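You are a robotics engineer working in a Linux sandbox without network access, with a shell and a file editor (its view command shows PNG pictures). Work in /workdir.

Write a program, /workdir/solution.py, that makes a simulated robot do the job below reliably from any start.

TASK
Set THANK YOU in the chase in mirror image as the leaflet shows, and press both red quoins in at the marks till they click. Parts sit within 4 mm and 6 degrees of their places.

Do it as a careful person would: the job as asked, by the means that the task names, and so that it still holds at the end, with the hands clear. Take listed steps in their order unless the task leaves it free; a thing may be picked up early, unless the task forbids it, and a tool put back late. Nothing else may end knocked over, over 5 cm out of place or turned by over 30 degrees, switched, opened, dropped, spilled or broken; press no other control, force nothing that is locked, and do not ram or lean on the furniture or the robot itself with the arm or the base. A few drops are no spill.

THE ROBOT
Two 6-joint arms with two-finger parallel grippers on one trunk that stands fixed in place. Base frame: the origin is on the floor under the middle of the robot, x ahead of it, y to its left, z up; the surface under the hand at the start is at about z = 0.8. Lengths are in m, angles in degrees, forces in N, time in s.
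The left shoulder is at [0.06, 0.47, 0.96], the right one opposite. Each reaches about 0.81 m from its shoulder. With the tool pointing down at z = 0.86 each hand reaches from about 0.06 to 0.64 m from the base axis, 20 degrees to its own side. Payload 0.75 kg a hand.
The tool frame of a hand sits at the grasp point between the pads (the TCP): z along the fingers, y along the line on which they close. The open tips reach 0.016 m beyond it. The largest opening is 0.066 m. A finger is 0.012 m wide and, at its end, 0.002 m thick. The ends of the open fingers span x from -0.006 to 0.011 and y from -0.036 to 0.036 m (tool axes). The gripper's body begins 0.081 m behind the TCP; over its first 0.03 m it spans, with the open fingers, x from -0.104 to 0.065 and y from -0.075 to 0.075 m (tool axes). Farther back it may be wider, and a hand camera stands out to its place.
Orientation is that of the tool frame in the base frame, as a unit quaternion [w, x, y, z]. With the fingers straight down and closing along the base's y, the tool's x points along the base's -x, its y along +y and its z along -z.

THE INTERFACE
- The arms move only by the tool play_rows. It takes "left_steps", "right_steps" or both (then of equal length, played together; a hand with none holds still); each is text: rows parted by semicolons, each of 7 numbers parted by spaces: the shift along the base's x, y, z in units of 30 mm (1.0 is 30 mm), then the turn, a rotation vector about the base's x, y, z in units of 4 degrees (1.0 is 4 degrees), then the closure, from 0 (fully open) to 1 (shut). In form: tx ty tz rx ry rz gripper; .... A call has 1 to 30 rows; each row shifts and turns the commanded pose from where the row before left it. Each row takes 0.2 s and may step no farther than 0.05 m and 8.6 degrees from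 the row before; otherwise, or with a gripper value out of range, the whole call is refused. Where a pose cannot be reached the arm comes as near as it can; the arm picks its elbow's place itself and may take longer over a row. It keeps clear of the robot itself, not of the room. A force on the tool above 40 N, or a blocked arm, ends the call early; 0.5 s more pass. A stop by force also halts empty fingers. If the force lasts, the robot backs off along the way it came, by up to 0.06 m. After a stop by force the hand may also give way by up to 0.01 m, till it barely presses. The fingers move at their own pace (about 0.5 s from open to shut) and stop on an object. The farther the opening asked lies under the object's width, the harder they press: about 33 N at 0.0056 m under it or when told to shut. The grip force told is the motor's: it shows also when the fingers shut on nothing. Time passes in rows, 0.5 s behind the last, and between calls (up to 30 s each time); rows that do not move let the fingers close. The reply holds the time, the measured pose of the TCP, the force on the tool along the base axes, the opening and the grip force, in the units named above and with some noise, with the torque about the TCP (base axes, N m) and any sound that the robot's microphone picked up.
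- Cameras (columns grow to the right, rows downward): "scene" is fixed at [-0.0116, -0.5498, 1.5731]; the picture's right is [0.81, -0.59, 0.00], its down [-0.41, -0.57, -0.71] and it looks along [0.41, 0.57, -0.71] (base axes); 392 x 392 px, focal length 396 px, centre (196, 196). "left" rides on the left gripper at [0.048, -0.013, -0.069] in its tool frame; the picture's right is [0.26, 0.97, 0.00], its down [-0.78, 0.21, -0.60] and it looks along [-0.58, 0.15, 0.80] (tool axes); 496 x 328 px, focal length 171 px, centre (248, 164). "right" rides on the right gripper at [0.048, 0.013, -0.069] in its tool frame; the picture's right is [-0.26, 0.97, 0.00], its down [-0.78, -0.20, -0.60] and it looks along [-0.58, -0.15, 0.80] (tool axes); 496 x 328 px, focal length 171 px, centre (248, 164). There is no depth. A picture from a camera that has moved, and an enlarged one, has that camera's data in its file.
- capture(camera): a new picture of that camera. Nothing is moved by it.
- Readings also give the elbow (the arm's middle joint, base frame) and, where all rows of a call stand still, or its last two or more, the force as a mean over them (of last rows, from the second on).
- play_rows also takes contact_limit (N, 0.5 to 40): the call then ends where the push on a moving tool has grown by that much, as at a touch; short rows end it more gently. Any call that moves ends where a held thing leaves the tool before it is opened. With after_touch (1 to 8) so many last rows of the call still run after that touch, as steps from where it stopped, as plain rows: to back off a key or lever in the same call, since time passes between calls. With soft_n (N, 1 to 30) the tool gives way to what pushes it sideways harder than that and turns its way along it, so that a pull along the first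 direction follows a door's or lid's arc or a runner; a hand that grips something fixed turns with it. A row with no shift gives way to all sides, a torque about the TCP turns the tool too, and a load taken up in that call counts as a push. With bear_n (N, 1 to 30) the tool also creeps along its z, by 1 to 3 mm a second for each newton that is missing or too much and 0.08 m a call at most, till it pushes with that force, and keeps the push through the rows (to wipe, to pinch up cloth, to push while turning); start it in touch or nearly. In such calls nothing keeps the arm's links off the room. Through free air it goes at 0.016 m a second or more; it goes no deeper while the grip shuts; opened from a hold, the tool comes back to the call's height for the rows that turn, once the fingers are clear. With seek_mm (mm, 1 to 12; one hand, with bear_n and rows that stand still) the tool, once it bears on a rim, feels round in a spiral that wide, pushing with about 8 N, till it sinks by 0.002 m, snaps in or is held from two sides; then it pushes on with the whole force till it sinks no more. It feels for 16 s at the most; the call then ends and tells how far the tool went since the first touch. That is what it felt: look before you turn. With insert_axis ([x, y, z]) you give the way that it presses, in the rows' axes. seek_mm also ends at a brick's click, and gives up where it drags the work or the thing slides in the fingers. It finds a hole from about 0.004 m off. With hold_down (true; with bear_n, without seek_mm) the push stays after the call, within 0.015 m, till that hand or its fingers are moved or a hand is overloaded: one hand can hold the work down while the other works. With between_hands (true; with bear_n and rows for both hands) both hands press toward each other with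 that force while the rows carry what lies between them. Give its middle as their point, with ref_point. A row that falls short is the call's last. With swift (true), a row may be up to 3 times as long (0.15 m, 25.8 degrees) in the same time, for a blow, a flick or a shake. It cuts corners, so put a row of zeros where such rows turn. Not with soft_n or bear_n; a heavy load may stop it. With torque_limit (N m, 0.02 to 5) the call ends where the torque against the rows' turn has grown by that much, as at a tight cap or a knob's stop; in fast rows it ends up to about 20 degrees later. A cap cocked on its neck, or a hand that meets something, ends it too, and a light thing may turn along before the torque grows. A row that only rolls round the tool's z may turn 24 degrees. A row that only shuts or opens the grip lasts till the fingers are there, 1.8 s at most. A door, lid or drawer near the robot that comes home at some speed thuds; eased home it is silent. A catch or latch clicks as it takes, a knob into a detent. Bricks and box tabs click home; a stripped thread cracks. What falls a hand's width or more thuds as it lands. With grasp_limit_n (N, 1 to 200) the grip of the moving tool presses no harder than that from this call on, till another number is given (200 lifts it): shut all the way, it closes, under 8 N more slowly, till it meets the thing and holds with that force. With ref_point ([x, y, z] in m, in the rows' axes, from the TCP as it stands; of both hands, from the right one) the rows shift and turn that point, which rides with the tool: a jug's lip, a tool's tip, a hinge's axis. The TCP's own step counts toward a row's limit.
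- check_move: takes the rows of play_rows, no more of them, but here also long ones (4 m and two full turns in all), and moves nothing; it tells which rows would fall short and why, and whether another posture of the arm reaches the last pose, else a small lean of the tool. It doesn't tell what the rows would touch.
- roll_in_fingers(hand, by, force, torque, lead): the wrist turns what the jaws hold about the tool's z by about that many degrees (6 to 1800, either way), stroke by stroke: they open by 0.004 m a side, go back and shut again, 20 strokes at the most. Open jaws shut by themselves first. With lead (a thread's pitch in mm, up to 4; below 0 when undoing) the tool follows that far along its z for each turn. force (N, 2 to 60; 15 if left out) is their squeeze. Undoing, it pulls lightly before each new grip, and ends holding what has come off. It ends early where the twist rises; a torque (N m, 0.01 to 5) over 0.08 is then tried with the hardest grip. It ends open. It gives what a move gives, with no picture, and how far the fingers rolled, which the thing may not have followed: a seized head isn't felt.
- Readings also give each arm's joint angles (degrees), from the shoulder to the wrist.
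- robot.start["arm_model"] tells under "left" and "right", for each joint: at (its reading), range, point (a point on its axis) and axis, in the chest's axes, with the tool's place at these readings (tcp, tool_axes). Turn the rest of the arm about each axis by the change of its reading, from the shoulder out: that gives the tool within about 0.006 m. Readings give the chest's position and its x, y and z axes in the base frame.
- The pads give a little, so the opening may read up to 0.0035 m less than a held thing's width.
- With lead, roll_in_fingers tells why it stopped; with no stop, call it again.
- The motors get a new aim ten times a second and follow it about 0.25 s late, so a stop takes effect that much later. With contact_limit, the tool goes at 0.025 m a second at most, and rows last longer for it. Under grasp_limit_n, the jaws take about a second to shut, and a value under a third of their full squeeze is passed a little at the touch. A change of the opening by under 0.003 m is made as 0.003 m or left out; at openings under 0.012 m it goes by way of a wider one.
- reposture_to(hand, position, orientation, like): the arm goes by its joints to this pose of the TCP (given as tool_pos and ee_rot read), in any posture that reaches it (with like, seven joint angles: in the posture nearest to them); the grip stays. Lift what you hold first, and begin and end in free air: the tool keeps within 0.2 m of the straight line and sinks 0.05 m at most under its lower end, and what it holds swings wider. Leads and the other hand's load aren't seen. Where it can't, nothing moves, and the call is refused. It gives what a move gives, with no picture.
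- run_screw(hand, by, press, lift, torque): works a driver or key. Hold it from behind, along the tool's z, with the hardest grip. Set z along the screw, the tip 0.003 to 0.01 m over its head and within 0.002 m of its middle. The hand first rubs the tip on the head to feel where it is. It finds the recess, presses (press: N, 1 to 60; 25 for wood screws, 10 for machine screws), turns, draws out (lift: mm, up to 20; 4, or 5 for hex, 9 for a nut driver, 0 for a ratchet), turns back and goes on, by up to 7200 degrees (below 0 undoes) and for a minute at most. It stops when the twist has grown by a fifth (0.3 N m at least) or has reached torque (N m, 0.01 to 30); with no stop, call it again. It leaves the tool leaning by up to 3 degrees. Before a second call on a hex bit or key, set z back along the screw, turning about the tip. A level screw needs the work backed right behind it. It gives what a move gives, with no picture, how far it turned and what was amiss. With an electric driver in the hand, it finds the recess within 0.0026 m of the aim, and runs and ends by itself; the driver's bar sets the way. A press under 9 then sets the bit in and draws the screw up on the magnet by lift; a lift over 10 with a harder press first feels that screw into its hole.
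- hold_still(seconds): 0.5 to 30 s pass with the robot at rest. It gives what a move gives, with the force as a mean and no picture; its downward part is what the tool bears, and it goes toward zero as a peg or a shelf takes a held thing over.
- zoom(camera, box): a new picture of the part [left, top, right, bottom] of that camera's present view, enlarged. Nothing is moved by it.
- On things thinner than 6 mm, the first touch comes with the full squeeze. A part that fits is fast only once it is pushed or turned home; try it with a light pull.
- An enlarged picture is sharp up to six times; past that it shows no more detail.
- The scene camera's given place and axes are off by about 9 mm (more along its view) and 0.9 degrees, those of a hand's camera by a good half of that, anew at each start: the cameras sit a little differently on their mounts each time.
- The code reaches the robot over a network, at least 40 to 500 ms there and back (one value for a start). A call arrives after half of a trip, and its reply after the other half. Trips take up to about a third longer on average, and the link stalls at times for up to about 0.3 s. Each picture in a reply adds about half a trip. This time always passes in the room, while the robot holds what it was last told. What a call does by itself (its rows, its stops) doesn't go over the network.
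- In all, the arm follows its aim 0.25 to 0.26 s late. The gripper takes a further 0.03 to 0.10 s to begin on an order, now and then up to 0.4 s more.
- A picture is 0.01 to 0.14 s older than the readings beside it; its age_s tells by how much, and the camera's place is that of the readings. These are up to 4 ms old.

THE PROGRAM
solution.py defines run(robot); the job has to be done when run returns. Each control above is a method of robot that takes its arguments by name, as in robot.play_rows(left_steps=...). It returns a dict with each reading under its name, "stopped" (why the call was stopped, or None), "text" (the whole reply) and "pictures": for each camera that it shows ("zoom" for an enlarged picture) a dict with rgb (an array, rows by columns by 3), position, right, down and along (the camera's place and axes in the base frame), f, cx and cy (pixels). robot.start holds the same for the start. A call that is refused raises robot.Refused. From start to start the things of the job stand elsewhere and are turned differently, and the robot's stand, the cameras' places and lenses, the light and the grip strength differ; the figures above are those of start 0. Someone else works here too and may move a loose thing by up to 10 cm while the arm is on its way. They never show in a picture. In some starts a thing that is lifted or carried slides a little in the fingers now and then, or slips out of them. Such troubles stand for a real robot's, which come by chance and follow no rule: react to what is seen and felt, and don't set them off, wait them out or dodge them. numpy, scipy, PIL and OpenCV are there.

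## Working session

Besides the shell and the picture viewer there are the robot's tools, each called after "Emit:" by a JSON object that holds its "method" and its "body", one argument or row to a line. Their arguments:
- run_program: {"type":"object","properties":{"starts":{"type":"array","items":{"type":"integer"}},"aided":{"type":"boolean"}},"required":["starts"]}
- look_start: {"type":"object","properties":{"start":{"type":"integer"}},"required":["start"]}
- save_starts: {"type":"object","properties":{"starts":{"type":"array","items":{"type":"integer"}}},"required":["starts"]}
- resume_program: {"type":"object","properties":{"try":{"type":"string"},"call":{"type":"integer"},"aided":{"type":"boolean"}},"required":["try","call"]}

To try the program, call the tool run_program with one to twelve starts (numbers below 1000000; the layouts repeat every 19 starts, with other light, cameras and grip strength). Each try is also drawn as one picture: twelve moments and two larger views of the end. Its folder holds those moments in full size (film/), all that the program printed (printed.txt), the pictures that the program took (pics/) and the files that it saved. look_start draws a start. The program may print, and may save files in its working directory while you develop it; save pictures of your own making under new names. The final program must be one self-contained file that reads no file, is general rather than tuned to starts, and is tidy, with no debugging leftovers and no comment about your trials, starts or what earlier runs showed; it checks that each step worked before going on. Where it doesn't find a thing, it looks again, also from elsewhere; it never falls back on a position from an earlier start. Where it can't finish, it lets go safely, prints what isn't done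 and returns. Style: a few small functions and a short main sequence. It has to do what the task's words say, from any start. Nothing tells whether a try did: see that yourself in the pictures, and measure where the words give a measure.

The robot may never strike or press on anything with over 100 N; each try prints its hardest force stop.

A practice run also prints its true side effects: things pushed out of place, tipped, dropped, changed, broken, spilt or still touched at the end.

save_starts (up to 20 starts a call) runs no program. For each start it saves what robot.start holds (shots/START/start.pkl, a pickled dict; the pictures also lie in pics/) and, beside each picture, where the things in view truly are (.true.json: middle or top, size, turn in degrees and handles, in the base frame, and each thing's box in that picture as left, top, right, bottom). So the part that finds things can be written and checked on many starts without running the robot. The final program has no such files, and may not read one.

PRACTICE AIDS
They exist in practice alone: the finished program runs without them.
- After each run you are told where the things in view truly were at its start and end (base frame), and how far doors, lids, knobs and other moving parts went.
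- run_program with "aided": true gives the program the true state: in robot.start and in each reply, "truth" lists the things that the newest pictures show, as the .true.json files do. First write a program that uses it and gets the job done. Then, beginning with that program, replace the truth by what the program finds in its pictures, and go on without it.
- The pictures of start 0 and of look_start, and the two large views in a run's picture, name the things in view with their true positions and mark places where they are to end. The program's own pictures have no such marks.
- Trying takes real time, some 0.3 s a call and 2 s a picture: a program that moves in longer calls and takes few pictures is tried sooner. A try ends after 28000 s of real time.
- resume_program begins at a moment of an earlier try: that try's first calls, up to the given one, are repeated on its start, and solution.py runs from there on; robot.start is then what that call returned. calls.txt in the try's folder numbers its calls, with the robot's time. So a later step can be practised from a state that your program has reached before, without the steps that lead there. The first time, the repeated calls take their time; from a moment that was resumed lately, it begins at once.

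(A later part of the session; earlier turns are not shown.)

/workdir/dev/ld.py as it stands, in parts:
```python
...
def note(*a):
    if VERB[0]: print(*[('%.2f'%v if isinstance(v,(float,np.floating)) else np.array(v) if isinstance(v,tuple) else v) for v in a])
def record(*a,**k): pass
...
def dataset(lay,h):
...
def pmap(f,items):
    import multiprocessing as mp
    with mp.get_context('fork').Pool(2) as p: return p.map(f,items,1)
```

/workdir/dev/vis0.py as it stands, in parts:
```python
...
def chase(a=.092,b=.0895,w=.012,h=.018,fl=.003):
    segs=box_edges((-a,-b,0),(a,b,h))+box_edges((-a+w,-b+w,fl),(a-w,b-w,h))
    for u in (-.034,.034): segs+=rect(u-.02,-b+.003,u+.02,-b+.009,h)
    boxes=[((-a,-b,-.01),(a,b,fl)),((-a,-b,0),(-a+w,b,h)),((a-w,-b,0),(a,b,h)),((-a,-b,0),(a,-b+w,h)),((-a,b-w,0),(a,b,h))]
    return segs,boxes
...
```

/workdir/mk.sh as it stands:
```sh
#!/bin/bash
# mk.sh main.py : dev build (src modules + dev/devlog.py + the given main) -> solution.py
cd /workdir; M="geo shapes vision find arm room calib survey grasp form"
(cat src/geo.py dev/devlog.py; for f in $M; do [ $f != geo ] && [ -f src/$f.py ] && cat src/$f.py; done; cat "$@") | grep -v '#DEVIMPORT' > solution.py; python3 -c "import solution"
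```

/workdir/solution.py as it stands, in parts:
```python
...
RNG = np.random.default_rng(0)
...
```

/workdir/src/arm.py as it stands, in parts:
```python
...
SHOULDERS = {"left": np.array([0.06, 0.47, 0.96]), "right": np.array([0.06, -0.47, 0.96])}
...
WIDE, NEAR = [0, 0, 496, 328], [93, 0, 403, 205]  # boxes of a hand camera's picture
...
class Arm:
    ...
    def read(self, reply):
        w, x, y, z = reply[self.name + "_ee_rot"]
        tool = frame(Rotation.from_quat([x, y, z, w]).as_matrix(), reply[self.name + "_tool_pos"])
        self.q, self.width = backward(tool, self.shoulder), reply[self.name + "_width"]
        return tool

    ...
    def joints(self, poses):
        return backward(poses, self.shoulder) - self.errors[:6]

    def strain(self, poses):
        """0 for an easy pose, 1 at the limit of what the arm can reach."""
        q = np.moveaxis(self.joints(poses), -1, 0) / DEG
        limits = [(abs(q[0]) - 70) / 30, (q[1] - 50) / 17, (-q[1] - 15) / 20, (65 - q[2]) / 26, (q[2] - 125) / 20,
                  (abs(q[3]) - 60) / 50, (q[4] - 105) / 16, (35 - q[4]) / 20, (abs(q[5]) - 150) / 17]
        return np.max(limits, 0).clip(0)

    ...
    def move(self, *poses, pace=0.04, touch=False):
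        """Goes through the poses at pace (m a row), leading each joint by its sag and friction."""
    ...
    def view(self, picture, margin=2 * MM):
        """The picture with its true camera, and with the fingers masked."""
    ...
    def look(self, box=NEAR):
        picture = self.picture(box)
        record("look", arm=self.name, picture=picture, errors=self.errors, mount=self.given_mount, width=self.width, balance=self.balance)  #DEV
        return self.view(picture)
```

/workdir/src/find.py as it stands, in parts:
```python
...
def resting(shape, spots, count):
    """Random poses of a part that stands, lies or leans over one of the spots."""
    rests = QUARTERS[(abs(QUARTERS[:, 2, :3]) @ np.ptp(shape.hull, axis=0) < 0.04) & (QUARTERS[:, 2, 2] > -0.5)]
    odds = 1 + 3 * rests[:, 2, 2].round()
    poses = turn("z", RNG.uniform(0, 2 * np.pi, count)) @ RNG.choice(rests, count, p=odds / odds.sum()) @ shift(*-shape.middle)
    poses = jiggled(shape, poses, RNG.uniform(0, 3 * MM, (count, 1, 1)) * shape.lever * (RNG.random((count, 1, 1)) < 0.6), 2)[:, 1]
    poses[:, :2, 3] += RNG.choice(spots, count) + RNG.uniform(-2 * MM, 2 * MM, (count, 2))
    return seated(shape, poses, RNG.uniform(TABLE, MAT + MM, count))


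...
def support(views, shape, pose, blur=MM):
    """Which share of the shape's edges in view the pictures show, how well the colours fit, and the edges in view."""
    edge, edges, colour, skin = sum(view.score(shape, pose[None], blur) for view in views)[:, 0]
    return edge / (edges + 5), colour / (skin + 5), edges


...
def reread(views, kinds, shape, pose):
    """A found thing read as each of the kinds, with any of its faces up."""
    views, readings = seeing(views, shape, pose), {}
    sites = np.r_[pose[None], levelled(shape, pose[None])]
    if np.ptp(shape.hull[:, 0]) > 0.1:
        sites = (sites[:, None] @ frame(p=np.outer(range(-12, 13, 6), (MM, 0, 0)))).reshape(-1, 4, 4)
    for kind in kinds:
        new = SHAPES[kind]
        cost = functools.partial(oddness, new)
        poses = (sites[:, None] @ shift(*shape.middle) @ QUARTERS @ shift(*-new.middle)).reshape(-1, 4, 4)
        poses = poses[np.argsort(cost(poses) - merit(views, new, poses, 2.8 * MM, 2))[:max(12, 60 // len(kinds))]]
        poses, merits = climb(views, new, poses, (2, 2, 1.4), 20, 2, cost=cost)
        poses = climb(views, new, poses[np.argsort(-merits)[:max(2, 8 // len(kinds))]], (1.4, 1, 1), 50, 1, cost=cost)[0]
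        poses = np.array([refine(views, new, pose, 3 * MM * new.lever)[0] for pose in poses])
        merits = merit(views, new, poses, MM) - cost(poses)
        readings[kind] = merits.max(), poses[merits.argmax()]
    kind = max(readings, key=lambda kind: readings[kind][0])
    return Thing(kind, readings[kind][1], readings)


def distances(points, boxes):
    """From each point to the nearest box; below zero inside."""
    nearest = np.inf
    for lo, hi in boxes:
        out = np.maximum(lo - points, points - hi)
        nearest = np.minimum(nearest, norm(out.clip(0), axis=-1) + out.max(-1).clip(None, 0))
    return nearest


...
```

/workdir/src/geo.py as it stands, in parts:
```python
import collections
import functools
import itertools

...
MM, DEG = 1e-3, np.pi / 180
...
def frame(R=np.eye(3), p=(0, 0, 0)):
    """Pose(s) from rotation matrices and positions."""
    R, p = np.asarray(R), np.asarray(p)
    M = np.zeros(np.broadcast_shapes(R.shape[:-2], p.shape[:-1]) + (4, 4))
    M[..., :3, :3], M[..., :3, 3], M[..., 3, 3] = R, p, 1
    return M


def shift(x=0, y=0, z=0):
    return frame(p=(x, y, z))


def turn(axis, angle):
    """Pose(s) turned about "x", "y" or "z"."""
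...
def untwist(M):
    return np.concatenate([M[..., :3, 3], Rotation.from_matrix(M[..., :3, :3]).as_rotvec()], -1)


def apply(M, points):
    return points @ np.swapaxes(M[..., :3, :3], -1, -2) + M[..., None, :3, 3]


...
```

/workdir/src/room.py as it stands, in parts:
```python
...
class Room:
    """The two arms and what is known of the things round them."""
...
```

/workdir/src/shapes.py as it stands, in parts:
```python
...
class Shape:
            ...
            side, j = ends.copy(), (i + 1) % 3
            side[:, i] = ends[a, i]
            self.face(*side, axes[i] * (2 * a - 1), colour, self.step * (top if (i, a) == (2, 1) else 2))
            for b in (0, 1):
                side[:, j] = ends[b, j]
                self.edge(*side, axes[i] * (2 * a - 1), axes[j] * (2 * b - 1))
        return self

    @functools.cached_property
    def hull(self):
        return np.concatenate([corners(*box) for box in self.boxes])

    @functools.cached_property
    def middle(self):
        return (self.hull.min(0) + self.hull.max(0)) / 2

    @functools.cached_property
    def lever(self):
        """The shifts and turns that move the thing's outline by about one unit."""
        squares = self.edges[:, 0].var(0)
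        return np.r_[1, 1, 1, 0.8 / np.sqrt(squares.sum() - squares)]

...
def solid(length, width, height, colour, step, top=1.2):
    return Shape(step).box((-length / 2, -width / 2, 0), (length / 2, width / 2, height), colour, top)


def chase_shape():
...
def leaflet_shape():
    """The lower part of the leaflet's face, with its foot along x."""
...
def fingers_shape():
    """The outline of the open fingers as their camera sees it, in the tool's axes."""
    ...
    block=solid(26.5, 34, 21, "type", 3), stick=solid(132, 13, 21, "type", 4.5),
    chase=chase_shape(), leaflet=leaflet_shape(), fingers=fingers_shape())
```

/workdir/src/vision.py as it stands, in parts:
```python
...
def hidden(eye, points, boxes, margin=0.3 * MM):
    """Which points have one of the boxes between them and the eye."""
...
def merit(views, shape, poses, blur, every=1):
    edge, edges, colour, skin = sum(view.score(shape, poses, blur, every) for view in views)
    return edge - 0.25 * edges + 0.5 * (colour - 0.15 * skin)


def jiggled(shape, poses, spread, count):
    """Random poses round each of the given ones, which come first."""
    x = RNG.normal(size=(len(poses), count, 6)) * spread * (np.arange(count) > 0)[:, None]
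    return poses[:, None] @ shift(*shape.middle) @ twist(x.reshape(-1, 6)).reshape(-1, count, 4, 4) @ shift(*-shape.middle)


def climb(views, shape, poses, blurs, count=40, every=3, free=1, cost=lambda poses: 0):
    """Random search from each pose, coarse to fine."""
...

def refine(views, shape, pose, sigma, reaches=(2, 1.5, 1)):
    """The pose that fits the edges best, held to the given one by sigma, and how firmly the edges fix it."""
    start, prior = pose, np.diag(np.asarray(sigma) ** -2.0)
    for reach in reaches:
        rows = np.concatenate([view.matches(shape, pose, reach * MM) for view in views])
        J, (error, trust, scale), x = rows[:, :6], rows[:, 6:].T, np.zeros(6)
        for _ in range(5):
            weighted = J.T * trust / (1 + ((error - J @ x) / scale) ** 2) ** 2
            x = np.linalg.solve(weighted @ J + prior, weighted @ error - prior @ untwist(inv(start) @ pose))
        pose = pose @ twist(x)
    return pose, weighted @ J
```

```bash
cd /workdir; cat src/room.py src/calib.py src/survey.py dev/m1.py dev/devlog.py dev/ld.py
```

```text
from arm import *  #DEVIMPORT


# ---------------------------------------------------------------- keeping clear

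class Trouble(Exception):
    """A step did not work out."""


def grid(lo, hi, step):
    """Points on the surface of a box."""
    points = np.array(list(itertools.product(*[np.linspace(a, b, int((b - a) / step) + 2) for a, b in zip(lo, hi)])))
    return points[((points == lo) | (points == hi)).any(1)]


HAND_BOXES = np.array([[(-104, -25, -125), (-60, 25, -85)], [(30, -32, -90), (65, 32, -58)],
                       [(-35, -45, -130), (30, 45, -81)], [(-30, -30, -200), (30, 30, -130)]]) * MM
HAND_POINTS = np.concatenate([grid(*box, 0.025) for box in HAND_BOXES])
FINGER_POINTS = np.array([(x, y, z) for z in (16, 12, 7, 1, -6, -14, -24, -39, -55, -80)
                          for a, b, thick in [[np.interp(-z, -np.array(FINGER)[:, 0], column) for column in np.array(FINGER).T[1:]]]
                          for x in np.linspace(a, b, 3) for y in (0, thick)]) * MM


def hand_points(opening):
    fingers = FINGER_POINTS + (0, opening / 2, 0)
    return np.concatenate([fingers, fingers * (1, -1, 1), HAND_POINTS])


def clearance(poses, points, things, ground=MAT):
    """How far the points, carried at each pose, stay from the things and the ground (at most 30 mm)."""
    world = apply(poses, points)
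    gap = np.minimum(world[..., 2] - ground, 0.03)
    for thing in things:
        outline = apply(thing.pose, thing.shape.hull)
        near = ((world > outline.min(0) - 0.03) & (world < outline.max(0) + 0.03)).all(-1)
        gap[near] = np.minimum(gap[near], distances(apply(inv(thing.pose), world[near]), thing.shape.boxes))
    return gap.min(-1)


def sight(cameras, points, distance):
    """How well each hand camera sees each point, from each of six sides."""
    x, y, z = np.moveaxis(apply(inv(cameras), points), -1, 0)
    inside = ramp(abs(x), 0.9 * z, 0.75 * z) * ramp(y, -0.95 * z, -0.8 * z) * ramp(y, 0.05 * z, -0.08 * z) * (z > 0)
    rays = cameras[:, None, :3, 3] - points
    spans = norm(rays, axis=-1)
    sides = turn("z", np.arange(6) * np.pi / 3)[:, :3, :3] @ (0.8, 0, 0.6)
    return (inside * np.minimum(distance / spans, 1) ** 3)[..., None] * (rays / spans[..., None] @ sides.T).clip(0) ** 3


def spread(lo, hi, height, step=0.04):
    """A level grid of points between two corners."""
    return np.array(list(itertools.product(*[np.linspace(a, b, int((b - a) / step) + 2) for a, b in zip(lo, hi)], [height])))


def lifted(poses, height):
    return shift(z=height) @ poses


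class Room:
    """The two arms and what is known of the things round them."""

    def __init__(self, robot):
        self.arms = [Arm(robot, name) for name in SHOULDERS]
        self.chase = self.leaflet = self.clutter = None
        self.parts, self.busy = [], set(self.arms)

    def things(self, *but):
        held = [arm.held[0] for arm in self.arms if arm.held]
        return [t for t in [self.chase, self.leaflet, self.clutter] + self.parts if t and t not in but and t not in held]

    def moving_points(self, arm):
        points = hand_points(arm.opening if not arm.held else arm.width)
        return points if not arm.held else np.r_[points, apply(inv(arm.held[1]), arm.held[0].shape.edges[::4, 0])]

    def rest_pose(self, arm):
        return shift(0.27, 0.9 * arm.shoulder[1], 1.02) @ turn("y", np.pi)

    def travel(self, arm, goal, alone=True):
        """Goes to the goal by the lowest clear way, after the other arm has made room."""
        for other in self.busy - {arm} if alone else ():
            self.travel(other, self.rest_pose(other), alone=False)
            self.busy = self.busy - {other}
        self.busy = self.busy | {arm}

        def raised(pose, height):
            pose = lifted(pose, max(height - pose[2, 3], 0))
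            inward = (arm.shoulder - pose[:3, 3]) * (1, 1, 0)
            options = frame(p=np.linspace(0, 0.2, 21)[:, None] * inward) @ pose
            return options[np.argmax(arm.strain(options) < 1)]

        ways = [[goal]] + [[raised(arm.pose, z), raised(goal, z), goal] for z in (0.9, 0.94, 1.0)]
        ways.append([raised(arm.pose, 0.96), self.rest_pose(arm), raised(goal, 0.96), goal])
        gaps = []
        for way in ways:
            q = np.array([arm.q] + [arm.joints(pose) for pose in way]) + arm.errors[:6]
            path = forward(np.concatenate([np.linspace(a, b, 16) for a, b in zip(q, q[1:])]), arm.shoulder)
            gap = clearance(path, self.moving_points(arm), self.things())
            gaps.append(min(gap.min() - min(gap[0], gap[-1], 0.025) + 2 * MM, 0))
        if not arm.move(*ways[np.argmax(gaps)]):
            raise Trouble(f"the {arm.name} arm was stopped on its way")

    def face(self, arm, points, views=(), distance=0.2, roll=None):
        """Brings the camera to where it sees the most of the points that the views don't show well yet."""
        count = 6000
        aims = points[RNG.integers(len(points), size=(count, 2))].mean(1)
        cameras = (frame(p=aims) @ turn("z", RNG.uniform(0, 2 * np.pi, count)) @ turn("y", np.pi - RNG.uniform(0, 0.7, count))
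                   @ frame(p=RNG.uniform(1, 1.5, (count, 1)) * (0, 0, -distance)) @ turn("z", RNG.uniform(0, 2 * np.pi, count)) @ turn("x", -0.35))
        poses = cameras @ inv(arm.mount)
        easy = arm.strain(poses) < 0.9
        cameras, poses = cameras[easy], poses[easy]
        before = 0.15 + sum((sight(view.camera[None], points, distance) for view in views), np.zeros((1, 1, 1)))
        gain = (np.log1p(sight(cameras, points, distance) / before) / before.mean(2, keepdims=True)).mean((1, 2))
        q = arm.joints(poses)
        gain *= np.exp(-0.05 * norm(q - arm.q, axis=1) - 0.1 * arm.strain(poses) - (0 if roll is None else (q[:, 5] - roll) ** 2))
        best = poses[np.argsort(-gain)[:300]]
        best = best[clearance(best, self.moving_points(arm), self.things()) > 0.028] if len(best) else best
        if not len(best):
            raise Trouble("there is no pose to look from")
        self.travel(arm, best[0])
from room import *  #DEVIMPORT


# ---------------------------------------------------------------- the chase, and calibration on it

def polish(views, shape, poses, scatter, rounds=3, count=12):
    """Fits the edges again and again from poses scattered round the best one so far."""
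    for _ in range(rounds):
        poses = np.array([refine(views, shape, pose, 10 * MM * shape.lever, (4, 3, 2))[0] for pose in poses])
        poses = jiggled(shape, poses[[merit(views, shape, poses, MM).argmax()]], scatter * shape.lever, count)[0]
    return poses[0]


def spot_chase(view, place, radius):
    """Searches a picture for the chase round a place; gives its pose, or None."""
    shape, count = SHAPES["chase"], 12000
    poses = frame(p=place + RNG.uniform(-1, 1, (count, 3)) * (radius, radius, 0.015)) @ turn("z", RNG.uniform(0, 2 * np.pi, count))
    poses = poses @ twist(RNG.normal(size=(count, 6)) * (0, 0, 0, 0.04, 0.04, 0))
    merits = np.concatenate([merit([view], shape, part, 8 * MM, 5) for part in np.array_split(poses, 12)])
    poses, merits = climb([view], shape, poses[np.argsort(-merits)[:40]], (8, 6, 6, 4, 4))
    poses = (poses[np.argsort(-merits)[:5], None] @ turn("z", np.arange(4) * np.pi / 2)).reshape(-1, 4, 4)
    poses, merits = climb([view], shape, poses, (4, 3, 3, 2, 2), every=2)
    pose = polish([view], shape, poses[np.argsort(-merits)[:8]], 3 * MM)
    edges, _, seen = support([view], shape, pose)
    note("chase", view.camera[:3, 3], pose[:3, 3], support([view], shape, pose))  #DEV
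    return pose if edges > 0.45 and seen > 100 else None


def flat(pose, height=TABLE):
    return shift(*pose[:2, 3], height) @ turn("z", np.arctan2(pose[1, 0], pose[0, 0]))


def set_chase(room, pose):
    room.chase = Thing("chase", flat(pose))
    if not room.leaflet:
        room.leaflet = Thing("leaflet", shift(pose[0, 3] + 0.12, pose[1, 3] - 0.26, TABLE + 5 * MM) @ turn("z", -np.pi / 2) @ turn("x", 64 * DEG))


def find_chase(room):
    place, views = np.array([0.45, 0.05, TABLE]), []
    for arm in room.arms * 3:
        room.face(arm, spread(place[:2] - 0.2, place[:2] + 0.2, TABLE), views, 0.36)
        views.append(arm.view(arm.picture(WIDE), 6 * MM))
        pose = spot_chase(views[-1], place, 0.22)
        if pose is not None:
            return set_chase(room, pose)
    raise Trouble("the chase was not found")


def see_fingers(arm, pictures):
    """The tool's pose in its camera's axes, from the outline of the open fingers."""
    blend = np.mean([picture["rgb"] for picture in pictures], (0, 3))
    dark = np.percentile(blend[240:], 30) + 15
    shape = SHAPES["fingers"]
    views = [View(dict(pictures[0], rgb=np.dstack([blend.clip(dark, dark + 50)] * 3)), arm.given_mount)]
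    poses = jiggled(shape, np.eye(4)[None], np.r_[[6 * MM] * 3, [0.3 * DEG] * 3], 20000)[0]
    poses = poses[np.argsort(-merit(views, shape, poses, 1.5 * MM))[:30]]
    poses, _ = climb(views, shape, poses, (2, 1.4, 1, 1, 0.7, 0.5), every=1, free=np.repeat([1, 0.1], 3))
    fits = [refine(views, shape, pose, np.r_[[5 * MM] * 3, [1 * DEG] * 3], (1.5, 1, 1)) for pose in poses]
    pose, firmness = max(fits, key=lambda fit: merit(views, shape, fit[0][None], 0.3 * MM)[0])
    note("fingers", untwist(pose) / np.repeat([MM, DEG], 3), support(views, shape, pose, 0.3 * MM))  #DEV
    return inv(arm.given_mount) @ pose, firmness


def fit_errors(room, sights):
    """Joint and mount errors of both arms, and the chase's pose, that explain the sights; gives each one's misfit."""
    sigma = np.r_[np.tile(np.r_[np.array([1, 0.8, 0.8, 2.2, 2, 2.2]) * DEG, 3 * MM, 3 * MM, 5 * MM, [0.45 * DEG] * 3], 2), 1, 1, 1]
    floor = np.diag(np.repeat([0.3 * MM, 0.05 * DEG], 3) ** 2)
    weights = [np.linalg.cholesky(inv(inv(firmness + np.eye(6)) + floor)).T for *_, firmness in sights]

    def misfits(x):
        for i, arm in enumerate(room.arms):
            arm.errors = (x * sigma)[12 * i:12 * i + 12]
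        chase = shift(x[24], x[25]) @ room.chase.pose @ turn("z", x[26])
        return np.array([weight @ untwist(inv(arm.mount @ seen) @ (np.eye(4) if q is None else inv(forward(q + arm.errors[:6], arm.shoulder)) @ chase))
                         for (arm, q, seen, _), weight in zip(sights, weights)])

    x = np.zeros(27)
    for scale in (100, 30, 10, 5, 3, 3):
        r = misfits(x)
        trust = np.repeat(1 / (1 + (r ** 2).mean(1) / scale ** 2), 6)
        J = np.array([(misfits(x + step) - r).ravel() / 1e-5 * trust for step in np.eye(27) * 1e-5]).T
        x -= np.linalg.solve(J.T @ J + np.eye(27), J.T @ (trust * r.ravel()) + x)
    r = misfits(x)
    set_chase(room, shift(x[24], x[25]) @ room.chase.pose @ turn("z", x[26]))
    return np.sqrt((r ** 2).mean(1))


def balance_colours(arm, views, chase):
    """Sets the camera's colour cast and brightness from the grey frame of the chase."""
    grey = chase.shape.skin[chase.shape.colour == COLOURS.index("iron"), 0]
    logs = []
    for view in views:
        uv = view.pixels(apply(inv(view.camera) @ chase.pose, grey))[None]
        logs += list(view.sample(view.log, uv)[view.sample(view.free, uv) > 0.99])
    logs = np.array(logs)
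    arm.balance = arm.balance + np.median(logs - logs[:, 1:2], 0) + np.percentile(logs[:, 1], 30) - 4.25


def solve_calibration(room, shots):
    shape, fingers, sights = SHAPES["chase"], [], []
    for arm in room.arms:
        fingers.append((arm, None, *see_fingers(arm, [picture for a, picture in shots if a is arm])))
        arm.errors = np.r_[arm.errors[:6], untwist(inv(fingers[-1][2] @ arm.given_mount))]
    for again in (False, True):
        sights = []
        for arm, picture in shots:
            view = arm.view(picture)
            pose = room.chase.pose if again else spot_chase(view, room.chase.pose[:3, 3], 0.06)
            if pose is not None:
                pose, firmness = refine([view], shape, pose, 0.01 * shape.lever, (3, 2, 2))
                sights += [(arm, arm.angles(picture), inv(view.camera) @ pose, firmness)] * int(support([view], shape, pose)[0] > 0.45)
        misfit = fit_errors(room, sights + fingers)
        note("misfit", misfit)  #DEV
    good = [sum(a is arm and m < 2.5 for (a, *_), m in zip(sights, misfit)) for arm in room.arms]
    return min(good) >= 5 and misfit[-2:].max() < 4


def calibrate(room):
    """Looks at the chase from several sides with both hands until the looks agree."""
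    for _ in range(3):
        find_chase(room)
        shots = []
        for arm in room.arms:
            views = []
            for roll, distance in [(0, 0.26), (70, 0.2), (150, 0.26), (110, 0.18), (-70, 0.26), (-150, 0.2)]:
                room.face(arm, apply(room.chase.pose, spread((-0.09, -0.09), (0.09, 0.09), 0.018)), views, distance, roll * DEG)
                shots.append((arm, arm.picture(WIDE)))
                views.append(arm.view(shots[-1][1]))
        record("shots", shots=[(a.name, p) for a, p in shots], chase=room.chase.pose)  #DEV
        if solve_calibration(room, shots):
            for arm in room.arms:
                balance_colours(arm, [arm.view(picture) for a, picture in shots if a is arm], room.chase)
            return
    raise Trouble("the cameras could not be calibrated")
from calib import *  #DEVIMPORT


# ---------------------------------------------------------------- looking over the table

def zone(room, arm):
    """The corners of the stretch of table where this arm's parts lie."""
    near, far = ((-0.17, 0.09), (0.19, 0.56)) if arm.name == "left" else ((-0.17, -0.55), (0.16, -0.08))
    return room.chase.pose[:2, 3] + near, room.chase.pose[:2, 3] + far


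def survey_views(room, arm):
    lo, hi = zone(room, arm)
    views = []
    for _ in range(8 if arm.name == "left" else 6):
        room.face(arm, spread(lo, hi, 0.82), views, 0.22)
        views.append(arm.look())
    return views


def find_leaflet(room, views):
    shape, count = SHAPES["leaflet"], 20000
    foot = frame(p=room.leaflet.pose[:3, 3] + RNG.normal(size=(count, 3)) * (0.04, 0.04, 0))
    poses = foot @ turn("z", RNG.normal(-np.pi / 2, 0.08, count)) @ turn("x", 62 * DEG)
    poses = climb(views, shape, poses, [5], 1, 2)
    pose = polish(views, shape, poses[0][np.argsort(-poses[1])[:10]], 3 * MM)
    note("leaflet", pose[:3, 3] - room.chase.pose[:3, 3], np.arctan2(pose[1, 0], pose[0, 0]) / DEG, np.arccos(pose[2, 2]) / DEG, support(views, shape, pose))  #DEV
    if support(views, shape, pose)[0] > 0.3:
        room.leaflet.pose = flat(pose, pose[2, 3]) @ turn("x", 62 * DEG)
def run(robot):
    room=Room(robot)
    record('start',start={k:v for k,v in robot.start.items() if k!='pictures'},pics=[robot.start['pictures'][h] for h in SHOULDERS])
    try:
        calibrate(room)
        note('cal',room.chase.pose[:3,3],[a.errors for a in room.arms]);record('cal',chase=room.chase.pose)
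        for arm in room.arms[::-1]:
            survey_views(room,arm);record('truth',truth=robot.capture(camera=arm.name).get('truth'))
    except Exception: note(traceback.format_exc());print('error')
    print(time.time()-_T0)
import pickle,time,traceback
np.set_printoptions(precision=4,suppress=True,linewidth=200)
_T0=time.time();_LOG=None;_TXT=None;_N=[0]
def record(tag,**kw):
    global _LOG
    if _LOG is None: _LOG=open('log.pkl','wb')
    def pack(v):
        if isinstance(v,dict) and 'rgb' in v and not isinstance(v['rgb'],bytes): return dict(v,rgb=cv2.imencode('.png',np.asarray(v['rgb'],'u1'))[1].tobytes())
        if isinstance(v,(list,tuple)): return [pack(a) for a in v]
        return v
    pickle.dump(dict(tag=tag,t=time.time()-_T0,**{k:pack(v) for k,v in kw.items()}),_LOG);_LOG.flush();_N[0]+=1
def note(*a):
    global _TXT
    if _TXT is None: _TXT=open('notes.txt','w')
    f=lambda v:'%.3f'%v if isinstance(v,(float,np.floating)) else '('+' '.join(f(x) for x in v)+')' if isinstance(v,(tuple,list)) else str(v)
    _TXT.write('%5.0f #%d '%(time.time()-_T0,_N[0])+' '.join(f(v) for v in a)+'\n');_TXT.flush()
import sys,os;os.environ['OMP_NUM_THREADS']='1';sys.path[:0]=['/workdir/dev','/workdir']
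import subprocess,pickle,glob,time
from sh import sheet,label
_M="geo shapes vision find arm room calib survey grasp form".split()
_src=''.join(open(f'/workdir/src/{m}.py').read() for m in _M if os.path.exists(f'/workdir/src/{m}.py'))
_src='\n'.join(l for l in _src.split('\n') if '#DEVIMPORT' not in l)
VERB=[False]
def note(*a):
    if VERB[0]: print(*[('%.2f'%v if isinstance(v,(float,np.floating)) else np.array(v) if isinstance(v,tuple) else v) for v in a])
def record(*a,**k): pass
open('/workdir/tmp/_all%d.py'%os.getpid(),'w').write(_src)
exec(compile(_src,'/workdir/tmp/_all%d.py'%os.getpid(),'exec'))
import atexit;atexit.register(lambda:os.remove('/workdir/tmp/_all%d.py'%os.getpid()))
np.set_printoptions(precision=2,suppress=True,linewidth=200,sign=' ',floatmode='fixed')
def unpack(v):
    if isinstance(v,dict) and isinstance(v.get('rgb'),bytes): return dict(v,rgb=cv2.imdecode(np.frombuffer(v['rgb'],'u1'),1))
    if isinstance(v,list): return [unpack(a) for a in v]
    return v
def load(run,st=None,lazy=False):
    p=run if st is None else '/workdir/runs/%03d_start%d'%(run,st)
    f=open(p+'/log.pkl','rb');L=[]
    while 1:
        try: l=pickle.load(f)
        except Exception: return L
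        L.append(l if lazy else {k:unpack(v) for k,v in l.items()})
class Fake:
    def __init__(s,l): s.start=dict(l['start'],pictures=dict(zip(SHOULDERS,unpack(l['pics']))))
def draw(v,items,k=2):
    im=cv2.resize(v.rgb,None,fx=k,fy=k,interpolation=cv2.INTER_CUBIC if k>=1 else cv2.INTER_AREA)
    for it in items:
        s,M=it[:2];col=it[2] if len(it)>2 else (0,255,255)
        P,D,A,B=s.edges.swapaxes(0,1);ok=np.maximum(v.facing(M[None],P,A),v.facing(M[None],P,B))[0]>0
        if s.boxes: ok&=~hidden((inv(M)@v.camera)[:3,3],P,s.boxes)
        if not ok.any(): continue
        u,w,_=v.project(M[None],P[ok])
        for p in np.c_[u[0],w[0]]:
            if abs(p).max()<1e4: cv2.circle(im,tuple(int(a) for a in ((p+.5)*k-.5)*16),12,col,-1,cv2.LINE_AA,4)
    return im
def kind_of(n):
    w=n.split()
    return {'letter':w[1].upper(),'heart':'heart','long':'side','diamond':'border','pale':'spacer','printing':'chase'}[w[0]]
def lookview(room,l):
    a=[a for a in room.arms if a.name==l['arm']][0];a.errors=l['errors'];a.width=l['width'];a.balance=l['balance']
    return a.view(unpack(l['picture']))
DS={l:((14,38+l) if l<12 else (15,38+l)) for l in range(19)};DS[10]=(15,67)
WANT={'left':list('THANKYOU')+['heart']*2+['quoin']*2,'right':['side']*2+['border']*2+['spacer']*3+['blue']}
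def dataset(lay,h):
    L=load(*DS[lay],lazy=True);room=Room(Fake(L[0]));set_chase(room,[l for l in L if l['tag']=='cal'][0]['chase'])
    vs=[lookview(room,l) for l in L if l['tag']=='look' and l['arm']==h];tr={}
    for T in [L[0]['start']['truth']]+[l['truth'] for l in L if l['tag']=='truth']:
        for t in T:
            n=t['name'];k='blue' if 'blue' in n else 'quoin' if 'quoin' in n else kind_of(n)
            tr[k,round(t['centre'][0],2),round(t['centre'][1],2)]=dict(t,kind=k)
    tr=list(tr.values());tr=[t for i,t in enumerate(tr) if not any(u['kind']==t['kind'] and norm(np.subtract(u['centre'],t['centre']))<.005 for u in tr[:i])]
    return room,[a for a in room.arms if a.name==h][0],vs,[t for t in tr if t['kind'] in WANT[h]]
def pmap(f,items):
    import multiprocessing as mp
    with mp.get_context('fork').Pool(2) as p: return p.map(f,items,1)
```

View /workdir/start0/pics/000_scene.png

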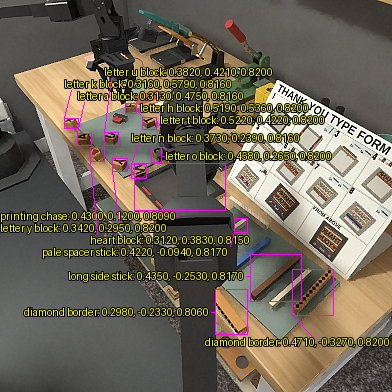

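```bash
cd /workdir; ls runs | head -80; ls runs/015_start50; cat runs/015_start50/notes.txt; cat dev/t_find.py dev/v_find.py dev/t_ortho.py dev/sh.py; ls pics shots | head -40; nproc
```

```text
002_start16
003_start16
004_start16
005_start16
006_start16
007_start16
008_start16
009_start1
009_start2
009_start3
010_start2
011_start100
011_start101
011_start102
011_start103
011_start104
011_start105
011_start106
011_start107
011_start108
011_start109
011_start110
011_start111
012_start108
013_start19
013_start20
014_start38
014_start39
014_start40
014_start41
014_start42
014_start43
014_start44
014_start45
014_start46
014_start47
014_start48
014_start49
015_start50
015_start51
015_start52
015_start53
015_start54
015_start55
015_start56
015_start67
calls.txt
film
film.png
log.pkl
notes.txt
pics
printed.txt
solution.py
    8 #3 chase [0.1895 0.0552 1.1131] [0.5397 0.0313 0.7763] (0.562 0.186 257.165)
   83 #17 fingers [ 0.2567  2.2232 -4.137   0.2025 -0.1079 -0.161 ] (0.767 0.859 43.483)
   84 #17 fingers [ 6.6693 -1.8526  0.71    0.4455 -0.3398  0.1158] (0.751 0.860 42.591)
   85 #17 chase [0.4055 0.106  1.0389] [0.5406 0.0111 0.7952] (0.646 0.424 266.909)
   86 #17 chase [0.487  0.1881 0.9855] [0.544  0.0136 0.8016] (0.649 0.419 236.014)
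   87 #17 chase [ 0.3992 -0.0345  1.0473] [0.5366 0.0299 0.7808] (0.630 0.454 272.104)
   89 #17 chase [0.4536 0.0045 0.9717] [0.5465 0.0311 0.7867] (0.711 0.548 219.105)
   90 #17 chase [0.568  0.2049 1.0365] [0.5536 0.0098 0.8187] (0.663 0.383 281.626)
   91 #17 chase [0.5897 0.1087 1.0046] [0.5458 0.0133 0.8087] (0.670 0.152 223.297)
   91 #17 chase [ 0.3964 -0.119   1.0405] [0.5485 0.0223 0.8012] (0.562 0.453 244.432)
   92 #17 chase [ 0.476  -0.0115  0.997 ] [0.547  0.019  0.8031] (0.679 0.489 219.279)
   93 #17 chase [ 0.5293 -0.0756  1.0751] [0.5503 0.0197 0.8056] (0.639 0.247 262.126)
   93 #17 chase [ 0.5496 -0.0963  0.9723] [0.5535 0.0143 0.8044] (0.626 0.198 182.618)
   94 #17 chase [0.3799 0.0322 1.0287] [0.5413 0.0184 0.7915] (0.598 0.535 227.336)
   94 #17 chase [0.379  0.0567 0.992 ] [0.5418 0.0173 0.7931] (0.528 0.562 221.165)
   95 #17 misfit [2.6827 0.8146 0.9656 0.9838 0.8441 0.7672 2.7562 1.0973 0.7051 0.7569 0.8414 0.848  0.9745 0.3311]
   96 #17 misfit [1.0738 0.5775 1.0101 0.8981 0.7377 0.7883 1.7414 1.0375 0.8828 0.7747 0.7903 0.9077 1.0677 0.4101]
   96 #17 cal [0.5451 0.0115 0.8   ] ([-0.0299 -0.0023  0.0045  0.0633 -0.0223  0.0545 -0.0024 -0.0015  0.0023  0.0092  0.0085  0.0097] [ 0.0033 -0.0002 -0.0042 -0.0234  0.0247 -0.0074  0.0033  0.0055  0.0033  0.0037  0.0008  0.0007])
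from ld import *
def one(a):
    lay,h=a;room,arm,vs,tr=dataset(lay,h);t0=time.time();cv2.setNumThreads(1)
    M=pickle.load(open(f'tmp/leaf{lay}.pkl','rb'));room.leaflet.pose=flat(M,M[2,3])@turn('x',62*DEG)
    TH=find_parts(vs,WANT[h],*zone(room,arm),room.things());F=[(t.kind,t.pose,t.readings[t.kind][0]-max([m for k,(m,_) in t.readings.items() if k!=t.kind]+[0])) for t in TH];out=[];used=[];bad=0
    for k,M,m in F:
        e,c,n=support(vs,SHAPES[k],M);p=middles(SHAPES[k],M);tilt=np.degrees(np.arccos(M[2,2]))
        tt=[t for t in tr if t['kind']==k and norm(p[:2]-t['centre'][:2])<.014];used+=tt
        flag='' if tt else '?' if sum(t['kind']==k for t in tr)==WANT[h].count(k) else '~'
        if tt:
            dy=(np.degrees(np.arctan2(M[1,0],M[0,0]))-tt[0]['yaw'])
            per=180 if k in('H','N','O') or k not in GLYPHS else 360
            if abs(tilt-tt[0]['tilt'])>7: flag+='/t%d'%tt[0]['tilt']
            elif tilt<40 and abs((dy+per/2)%per-per/2)>6: flag+='/y%d'%((dy+180)%360-180)
        if flag.strip('~') or flag and (e<.55 and k!='quoin' or e<.42 or 4<tilt%90<86) or e<.38 or m<25 or len(sys.argv)>3: out.append(f"{k}{flag}:{tilt:.0f}({e*100:.0f},{c*100:.0f},{n:.0f},m{m:.0f})")
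    miss=[(t['kind'],t['tilt']) for t in tr if not any(t is u for u in used)]
    T=pickle.load(open(f'tmp/T{lay}{h[0]}.pkl','rb'));miss+=[(k,int(merit(vs,SHAPES[k],M[None],MM)[0])) for k,M,*_ in T if h=='right' and not any(k==k2 and norm(untwist(inv(M)@M2)[:3])<.004 or norm(middles(SHAPES[k],M)-middles(SHAPES[k2],M2))<.002 for k2,M2,_ in F)]
    print(lay,h[0],'%.0fs'%(time.time()-t0),*out,'' if len(F)==len(WANT[h]) else 'ONLY%d'%len(F),*(['MISS',miss] if miss else []),flush=True)
    pickle.dump(F,open(f'tmp/F{lay}{h[0]}.pkl','wb'))
pmap(one,[(l,h) for l in eval(sys.argv[1]) for h in SHOULDERS if h[0] in sys.argv[2]])
from ld import *
ims=[]
for spec in sys.argv[1:]:
    a,b=spec.split(':');lay,h=int(a[:-1]),{'l':'left','r':'right'}[a[-1]];room,arm,vs,tr=dataset(lay,h);F=pickle.load(open(f'tmp/F{a}.pkl','rb'))
    for i in b:
        v=vs[int(i)];im=draw(v,[(SHAPES[k],M) for k,M,m in F],1)
        for k,M,m in F:
            u,w,_=v.project(M[None],SHAPES[k].middle[None])
            if abs(u[0,0])+abs(w[0,0])<2000: cv2.putText(im,k,(int(u[0,0])+12,int(w[0,0])-12),0,.4,(255,255,0),1)
        ims.append(label(im,a+':'+i))
sheet(ims,4 if len(ims)>6 else 3)
from ld import *
ims=[]
for lay in eval(sys.argv[1]):
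    row=[]
    for h in SHOULDERS:
        room,arm,vs,tr=dataset(lay,h);c=room.chase.pose[:2,3]
        y=np.arange(600,0,-1.6) if h=='left' else np.arange(0,-560,-1.6)
        X,Y=np.meshgrid(np.arange(260,-200,-1.6),y,indexing='ij');G=np.dstack([c[0]+X*MM,c[1]+Y*MM,0*X+MAT]);best=np.zeros(X.shape);im=np.zeros(X.shape+(3,),'u1')
        for v in vs:
            P=apply(inv(v.camera),G);uv=v.pixels(P);w=v.sample(v.free,uv)*(P[...,2]>0)*((v.camera[2,3]-MAT)/norm(P,axis=2))**4
            im[w>best]=v.sample(v.rgb,uv)[w>best];best=np.maximum(w,best)
        im[(abs(X-np.round(X/100)*100)<.8)&(Y//6%2==0)]=255;im[(abs(Y-np.round(Y/100)*100)<.8)&(X//6%2==0)]=255;row.append(im)
    ims.append(label(np.concatenate(row,1),lay))
sheet(ims,int(sys.argv[2]))
import sys;sys.path.insert(0,'/workdir/dev')
import pickle,cv2,numpy as np
def sheet(ims,cols,out='/workdir/tmp/a.png',k=1):
    h=max(i.shape[0] for i in ims);w=max(i.shape[1] for i in ims)
    W=np.zeros((h*((len(ims)+cols-1)//cols),w*cols,3),'u1')
    for n,i in enumerate(ims): W[n//cols*h:n//cols*h+i.shape[0],n%cols*w:n%cols*w+i.shape[1]]=i
    if k!=1: W=cv2.resize(W,None,fx=k,fy=k,interpolation=cv2.INTER_AREA if k<1 else cv2.INTER_CUBIC)
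    cv2.imwrite(out,W[...,::-1])
def label(im,t):
    im=np.ascontiguousarray(im).copy();cv2.putText(im,str(t),(3,13),0,.45,(255,255,0),1,cv2.LINE_AA);return im
if __name__=='__main__':
    L=pickle.load(open(sys.argv[1],'rb'));ix=eval(sys.argv[2])
    sheet([label(L[i]['pic']['rgb'],f"{i} {L[i]['tag']}") for i in ix],int(sys.argv[3]))
pics:

shots:
0
1
10
11
12
13
14
15
16
17
18
2
3
4
5
6
7
8
9
2
```

```bash
cd /workdir; python3 dev/t_ortho.py "[0,2,3,9,4,6]" 2; python3 -c "
import cv2;print(cv2.imread('tmp/a.png').shape)"
```

```text
(864, 1450, 3)
```

View /workdir/tmp/a.png

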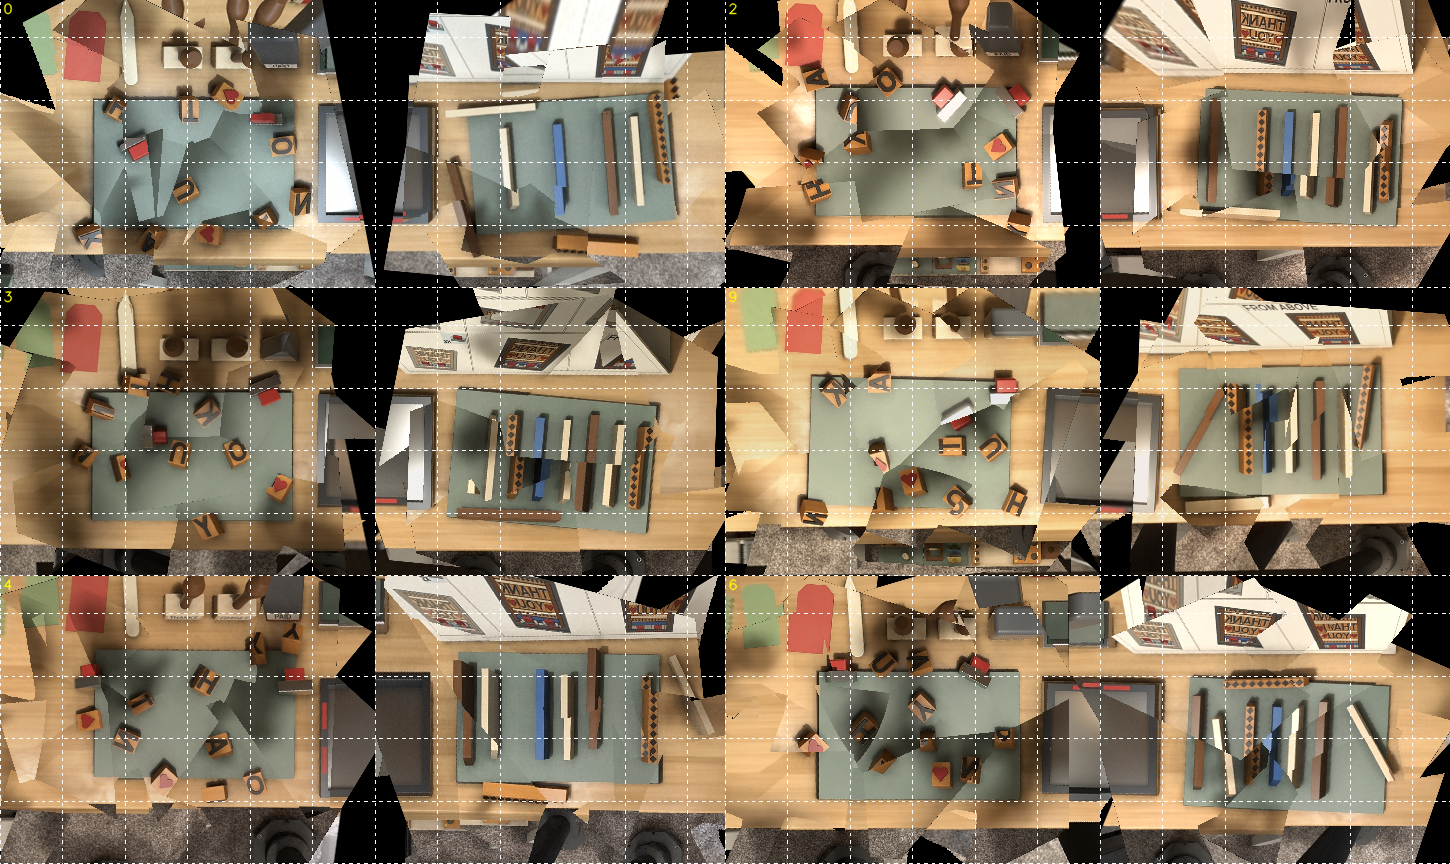

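```bash
cd /workdir; cat > dev/t_mat.py <<'E'
from ld import *
def one(lay):
    out=[]
    for h in SHOULDERS:
        room,arm,vs,tr=dataset(lay,h);c=room.chase.pose
        if h=='left': out.append('%d chase %.3f %.3f yaw %.0f dL %.3f dR %.3f'%(lay,c[0,3],c[1,3],np.degrees(np.arctan2(c[1,0],c[0,0])),*[norm(c[:2,3]-s[:2]) for s in SHOULDERS.values()]))
        sh=solid(210,320,8,'mat',8);n=3000
        P=frame(p=c[:3,3]+(0.02,0.3 if h=='left' else -0.3,0)+RNG.normal(size=(n,3))*(.025,.025,0))@turn('z',RNG.normal(0,.05,n))
        P,m=climb(vs,sh,P,[5],1,3);P,m=climb(vs,sh,P[np.argsort(-m)[:10]],(4,3,2,1.4),every=2,free=np.array([1,1,.3,0,0,1]));M=P[m.argmax()]
        best=(0,)
        for a in (200,205,210,215,220):
            for b in (310,315,320,325,330):
                s2=solid(a,b,8,'mat',12);Q=refine(vs,s2,M,np.r_[.01,.01,.002,.005,.005,.05],(4,3,2))[0];e=support(vs,s2,Q)
                if e[0]>best[0]: best=(e[0],e[1],a,b,Q)
        Q=best[-1];out.append('| %s %.2f %.2f %d %d  d %.3f %.3f z%.1f yaw %.1f'%(h[0],*best[:4],*(Q[:2,3]-c[:2,3]),Q[2,3]*1e3-800,np.degrees(np.arctan2(Q[1,0],Q[0,0]))))
    return ' '.join(out)
print('\n'.join(pmap(one,range(19))))
E
time python3 dev/t_mat.py
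```

```text
0 chase 0.437 0.120 yaw -90 dL 0.515 dR 0.700 | l 0.44 0.62 205 320  d -0.001 0.290 z0.1 yaw 0.0 | r 0.63 0.30 205 320  d -0.002 -0.313 z-0.0 yaw 4.3
1 chase 0.502 0.010 yaw -86 dL 0.638 dR 0.652 | l 0.45 0.58 205 320  d 0.020 0.307 z-1.1 yaw 0.3 | r 0.54 0.08 205 320  d 0.025 -0.277 z-1.7 yaw 0.4
2 chase 0.410 0.067 yaw -89 dL 0.533 dR 0.641 | l 0.45 0.56 205 320  d 0.019 0.295 z-0.2 yaw 0.2 | r 0.49 0.10 210 320  d 0.011 -0.318 z-1.5 yaw -2.5
3 chase 0.388 0.067 yaw -91 dL 0.520 dR 0.629 | l 0.45 0.49 205 320  d -0.008 0.293 z-0.5 yaw 0.1 | r 0.58 0.07 205 320  d -0.016 -0.281 z-0.6 yaw -5.1
4 chase 0.551 0.018 yaw -180 dL 0.668 dR 0.692 | l 0.46 0.62 205 320  d 0.040 0.289 z-1.0 yaw -0.5 | r 0.47 0.29 205 325  d 0.034 -0.293 z-1.9 yaw -0.5
5 chase 0.412 0.095 yaw -90 dL 0.514 dR 0.666 | l 0.52 0.51 205 320  d 0.004 0.310 z1.0 yaw -6.7 | r 0.48 0.29 210 325  d 0.005 -0.280 z-4.3 yaw -2.0
6 chase 0.475 0.173 yaw 89 dL 0.510 dR 0.765 | l 0.51 0.45 205 320  d 0.006 0.289 z-1.1 yaw 0.1 | r 0.58 0.14 205 320  d -0.011 -0.297 z-0.8 yaw -2.7
7 chase 0.528 0.012 yaw -88 dL 0.655 dR 0.672 | l 0.48 0.47 205 320  d -0.011 0.305 z-1.1 yaw 0.4 | r 0.68 0.15 205 320  d -0.007 -0.277 z-0.2 yaw 1.8
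8 chase 0.454 0.008 yaw 173 dL 0.607 dR 0.619 | l 0.50 0.46 205 320  d 0.029 0.307 z-0.8 yaw 0.7 | r 0.52 0.24 205 320  d 0.018 -0.286 z-1.7 yaw -0.9
9 chase 0.404 0.021 yaw -93 dL 0.566 dR 0.600 | l 0.44 0.46 205 320  d 0.013 0.304 z0.8 yaw -1.6 | r 0.62 0.23 205 320  d 0.032 -0.288 z-2.3 yaw 0.7
10 chase 0.410 0.024 yaw -89 dL 0.567 dR 0.605 | l 0.42 0.52 205 320  d 0.023 0.285 z0.0 yaw 0.5 | r 0.65 -0.01 205 320  d 0.019 -0.307 z0.1 yaw 0.7
11 chase 0.490 0.118 yaw -89 dL 0.556 dR 0.729 | l 0.42 0.56 205 320  d 0.043 0.291 z-0.7 yaw -0.3 | r 0.52 0.25 205 320  d 0.041 -0.289 z-0.6 yaw -0.1
12 chase 0.545 0.011 yaw -93 dL 0.668 dR 0.684 | l 0.51 0.49 205 320  d -0.009 0.286 z-1.3 yaw 0.2 | r 0.58 0.01 205 320  d -0.007 -0.317 z1.7 yaw 0.1
13 chase 0.524 0.027 yaw -94 dL 0.641 dR 0.680 | l 0.50 0.52 205 320  d 0.001 0.291 z-0.2 yaw 0.4 | r 0.63 0.19 205 325  d -0.009 -0.301 z-0.6 yaw 0.5
14 chase 0.511 0.031 yaw -91 dL 0.629 dR 0.675 | l 0.58 0.55 205 320  d 0.027 0.276 z-1.8 yaw -0.4 | r 0.62 0.23 205 320  d 0.022 -0.306 z-2.2 yaw -0.2
15 chase 0.430 -0.039 yaw -96 dL 0.630 dR 0.568 | l 0.55 0.47 205 320  d 0.003 0.300 z-0.7 yaw -0.0 | r 0.57 -0.02 205 325  d -0.007 -0.282 z-1.0 yaw 2.1
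16 chase 0.442 0.056 yaw -90 dL 0.563 dR 0.650 | l 0.50 0.47 205 320  d 0.017 0.322 z-1.1 yaw 1.1 | r 0.55 0.19 205 320  d 0.045 -0.298 z-0.2 yaw 5.1
17 chase 0.564 0.023 yaw -91 dL 0.673 dR 0.705 | l 0.47 0.52 205 320  d 0.004 0.282 z0.6 yaw -4.0 | r 0.60 0.24 205 320  d 0.017 -0.313 z-1.2 yaw -2.4
18 chase 0.363 -0.042 yaw -93 dL 0.595 dR 0.525 | l 0.37 0.50 210 325  d 0.011 0.302 z-2.0 yaw 1.4 | r 0.56 -0.08 210 320  d 0.015 -0.300 z-3.5 yaw -2.7
real	0m49.366s
user	1m27.655s
sys	0m5.439s
```

```bash
cd /workdir; python3 - <<'E'
import re
def sub(f,a,b):
    s=open(f).read();assert s.count(a)==1,(f,a,s.count(a));open(f,'w').write(s.replace(a,b))
sub('src/geo.py','import collections\n','import collections\nimport copy\n')
sub('src/shapes.py','''    chase=chase_shape(), leaflet=leaflet_shape(), fingers=fingers_shape())''','''    mat=solid(206, 321, 8, "mat", 10), clutter=solid(200, 400, 75, "type", 50),
    chase=chase_shape(), leaflet=leaflet_shape(), fingers=fingers_shape())''')
sub('src/shapes.py','''    @functools.cached_property
    def middle(self):''','''    @functools.cached_property
    def size(self):
        return np.ptp(self.hull, axis=0)

    @functools.cached_property
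    def middle(self):''')
s=open('src/find.py').read().replace('np.ptp(shape.hull, axis=0)','shape.size').replace('np.ptp(shape.hull[:, 0])','shape.size[0]');open('src/find.py','w').write(s)
sub('src/find.py','''def distances(points, boxes):''','''def unhidden(view, thing, others):
    """The thing's shape without what is hidden in this view."""
    shape = copy.copy(thing.shape)
    points = apply(thing.pose, np.r_[shape.edges[:, 0], shape.skin[:, 0]])
    covered = [hidden((inv(t.pose) @ view.camera)[:3, 3], apply(inv(t.pose), points), t.shape.boxes) for t in [thing, *others]]
    edges, skin = np.split(~np.any(covered, 0), [len(shape.edges)])
    if edges.any() and skin.any():
        shape.lever, shape.edges, shape.skin, shape.colour = shape.lever, shape.edges[edges], shape.skin[skin], shape.colour[skin]
    return shape


def track(view, thing, others, sigma):
    """Follows a thing that is within about sigma of its known pose; gives the new pose and its support."""
    shape = unhidden(view, thing, others)

    def cost(poses):
        return ((untwist(inv(thing.pose) @ poses) / sigma) ** 2).sum(1)

    free = np.minimum(sigma / shape.lever / (3 * MM), 1)
    poses = jiggled(shape, thing.pose[None], sigma, 600)[0]
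    poses = poses[np.argsort(cost(poses) - merit([view], shape, poses, 2 * MM, 2))[:6]]
    poses = np.r_[thing.pose[None], climb([view], shape, poses, (2, 1.4, 1), 30, 2, free, cost)[0]]
    poses = np.array([refine([view], shape, pose, sigma, centre=thing.pose)[0] for pose in poses])
    pose = poses[np.argmin(cost(poses) - merit([view], shape, poses, 0.7 * MM))]
    note("track", thing.kind, untwist(inv(thing.pose) @ pose) / np.repeat([MM, DEG], 3), support([view], shape, pose))  #DEV
    record("track", kind=thing.kind, before=thing.pose, pose=pose, sigma=sigma, others=[(t.kind, t.pose) for t in others], support=support([view], shape, pose))  #DEV
    return pose, support([view], shape, pose)[0]


def distances(points, boxes):''')
sub('src/vision.py','''def refine(views, shape, pose, sigma, reaches=(2, 1.5, 1)):
    """The pose that fits the edges best, held to the given one by sigma, and how firmly the edges fix it."""
    start, prior = pose, np.diag(np.asarray(sigma) ** -2.0)''','''def refine(views, shape, pose, sigma, reaches=(2, 1.5, 1), centre=None):
    """The pose that fits the edges best, held to the first one (or centre) by sigma, and how firmly the edges fix it."""
    start, prior = pose if centre is None else centre, np.diag(np.asarray(sigma) ** -2.0)''')
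E
cat > dev/t_hand.py <<'E'
def run(robot):
    room=Room(robot);L,R=room.arms
    record('start',start={k:v for k,v in robot.start.items() if k!='pictures'},pics=[robot.start['pictures'][h] for h in SHOULDERS])
    R.move(shift(0.33,-0.2,1.12)@turn('x',20*DEG)@turn('z',-np.pi/2)@turn('y',np.pi)@turn('y',0)@np.eye(4))
    cam=frame(np.array([[1,0,0],[0,0,-1],[0,1,0.]]).T,(0.33,-0.14,1.05))@turn('x',-0.3)
    pose=cam@inv(R.mount);print(R.strain(pose),R.joints(pose)/DEG);R.move(pose)
    for yaw,tilt,op in [(0,0,.066),(0,0,.013),(90,0,.013),(-90,0,.013),(-90,0,.066),(0,-70,.066)]:
        L.opening=op
        L.move(shift(0.33,0.12,0.96+.06*(tilt!=0))@turn('x',tilt*DEG)@turn('z',yaw*DEG)@turn('y',np.pi))
        R.look(NEAR);record('hand',pose=L.pose,width=L.width,q=L.q)
        if yaw==0 and tilt==0: L.look(WIDE)
E
./mk.sh dev/t_hand.py
```

```text
(no output)
```

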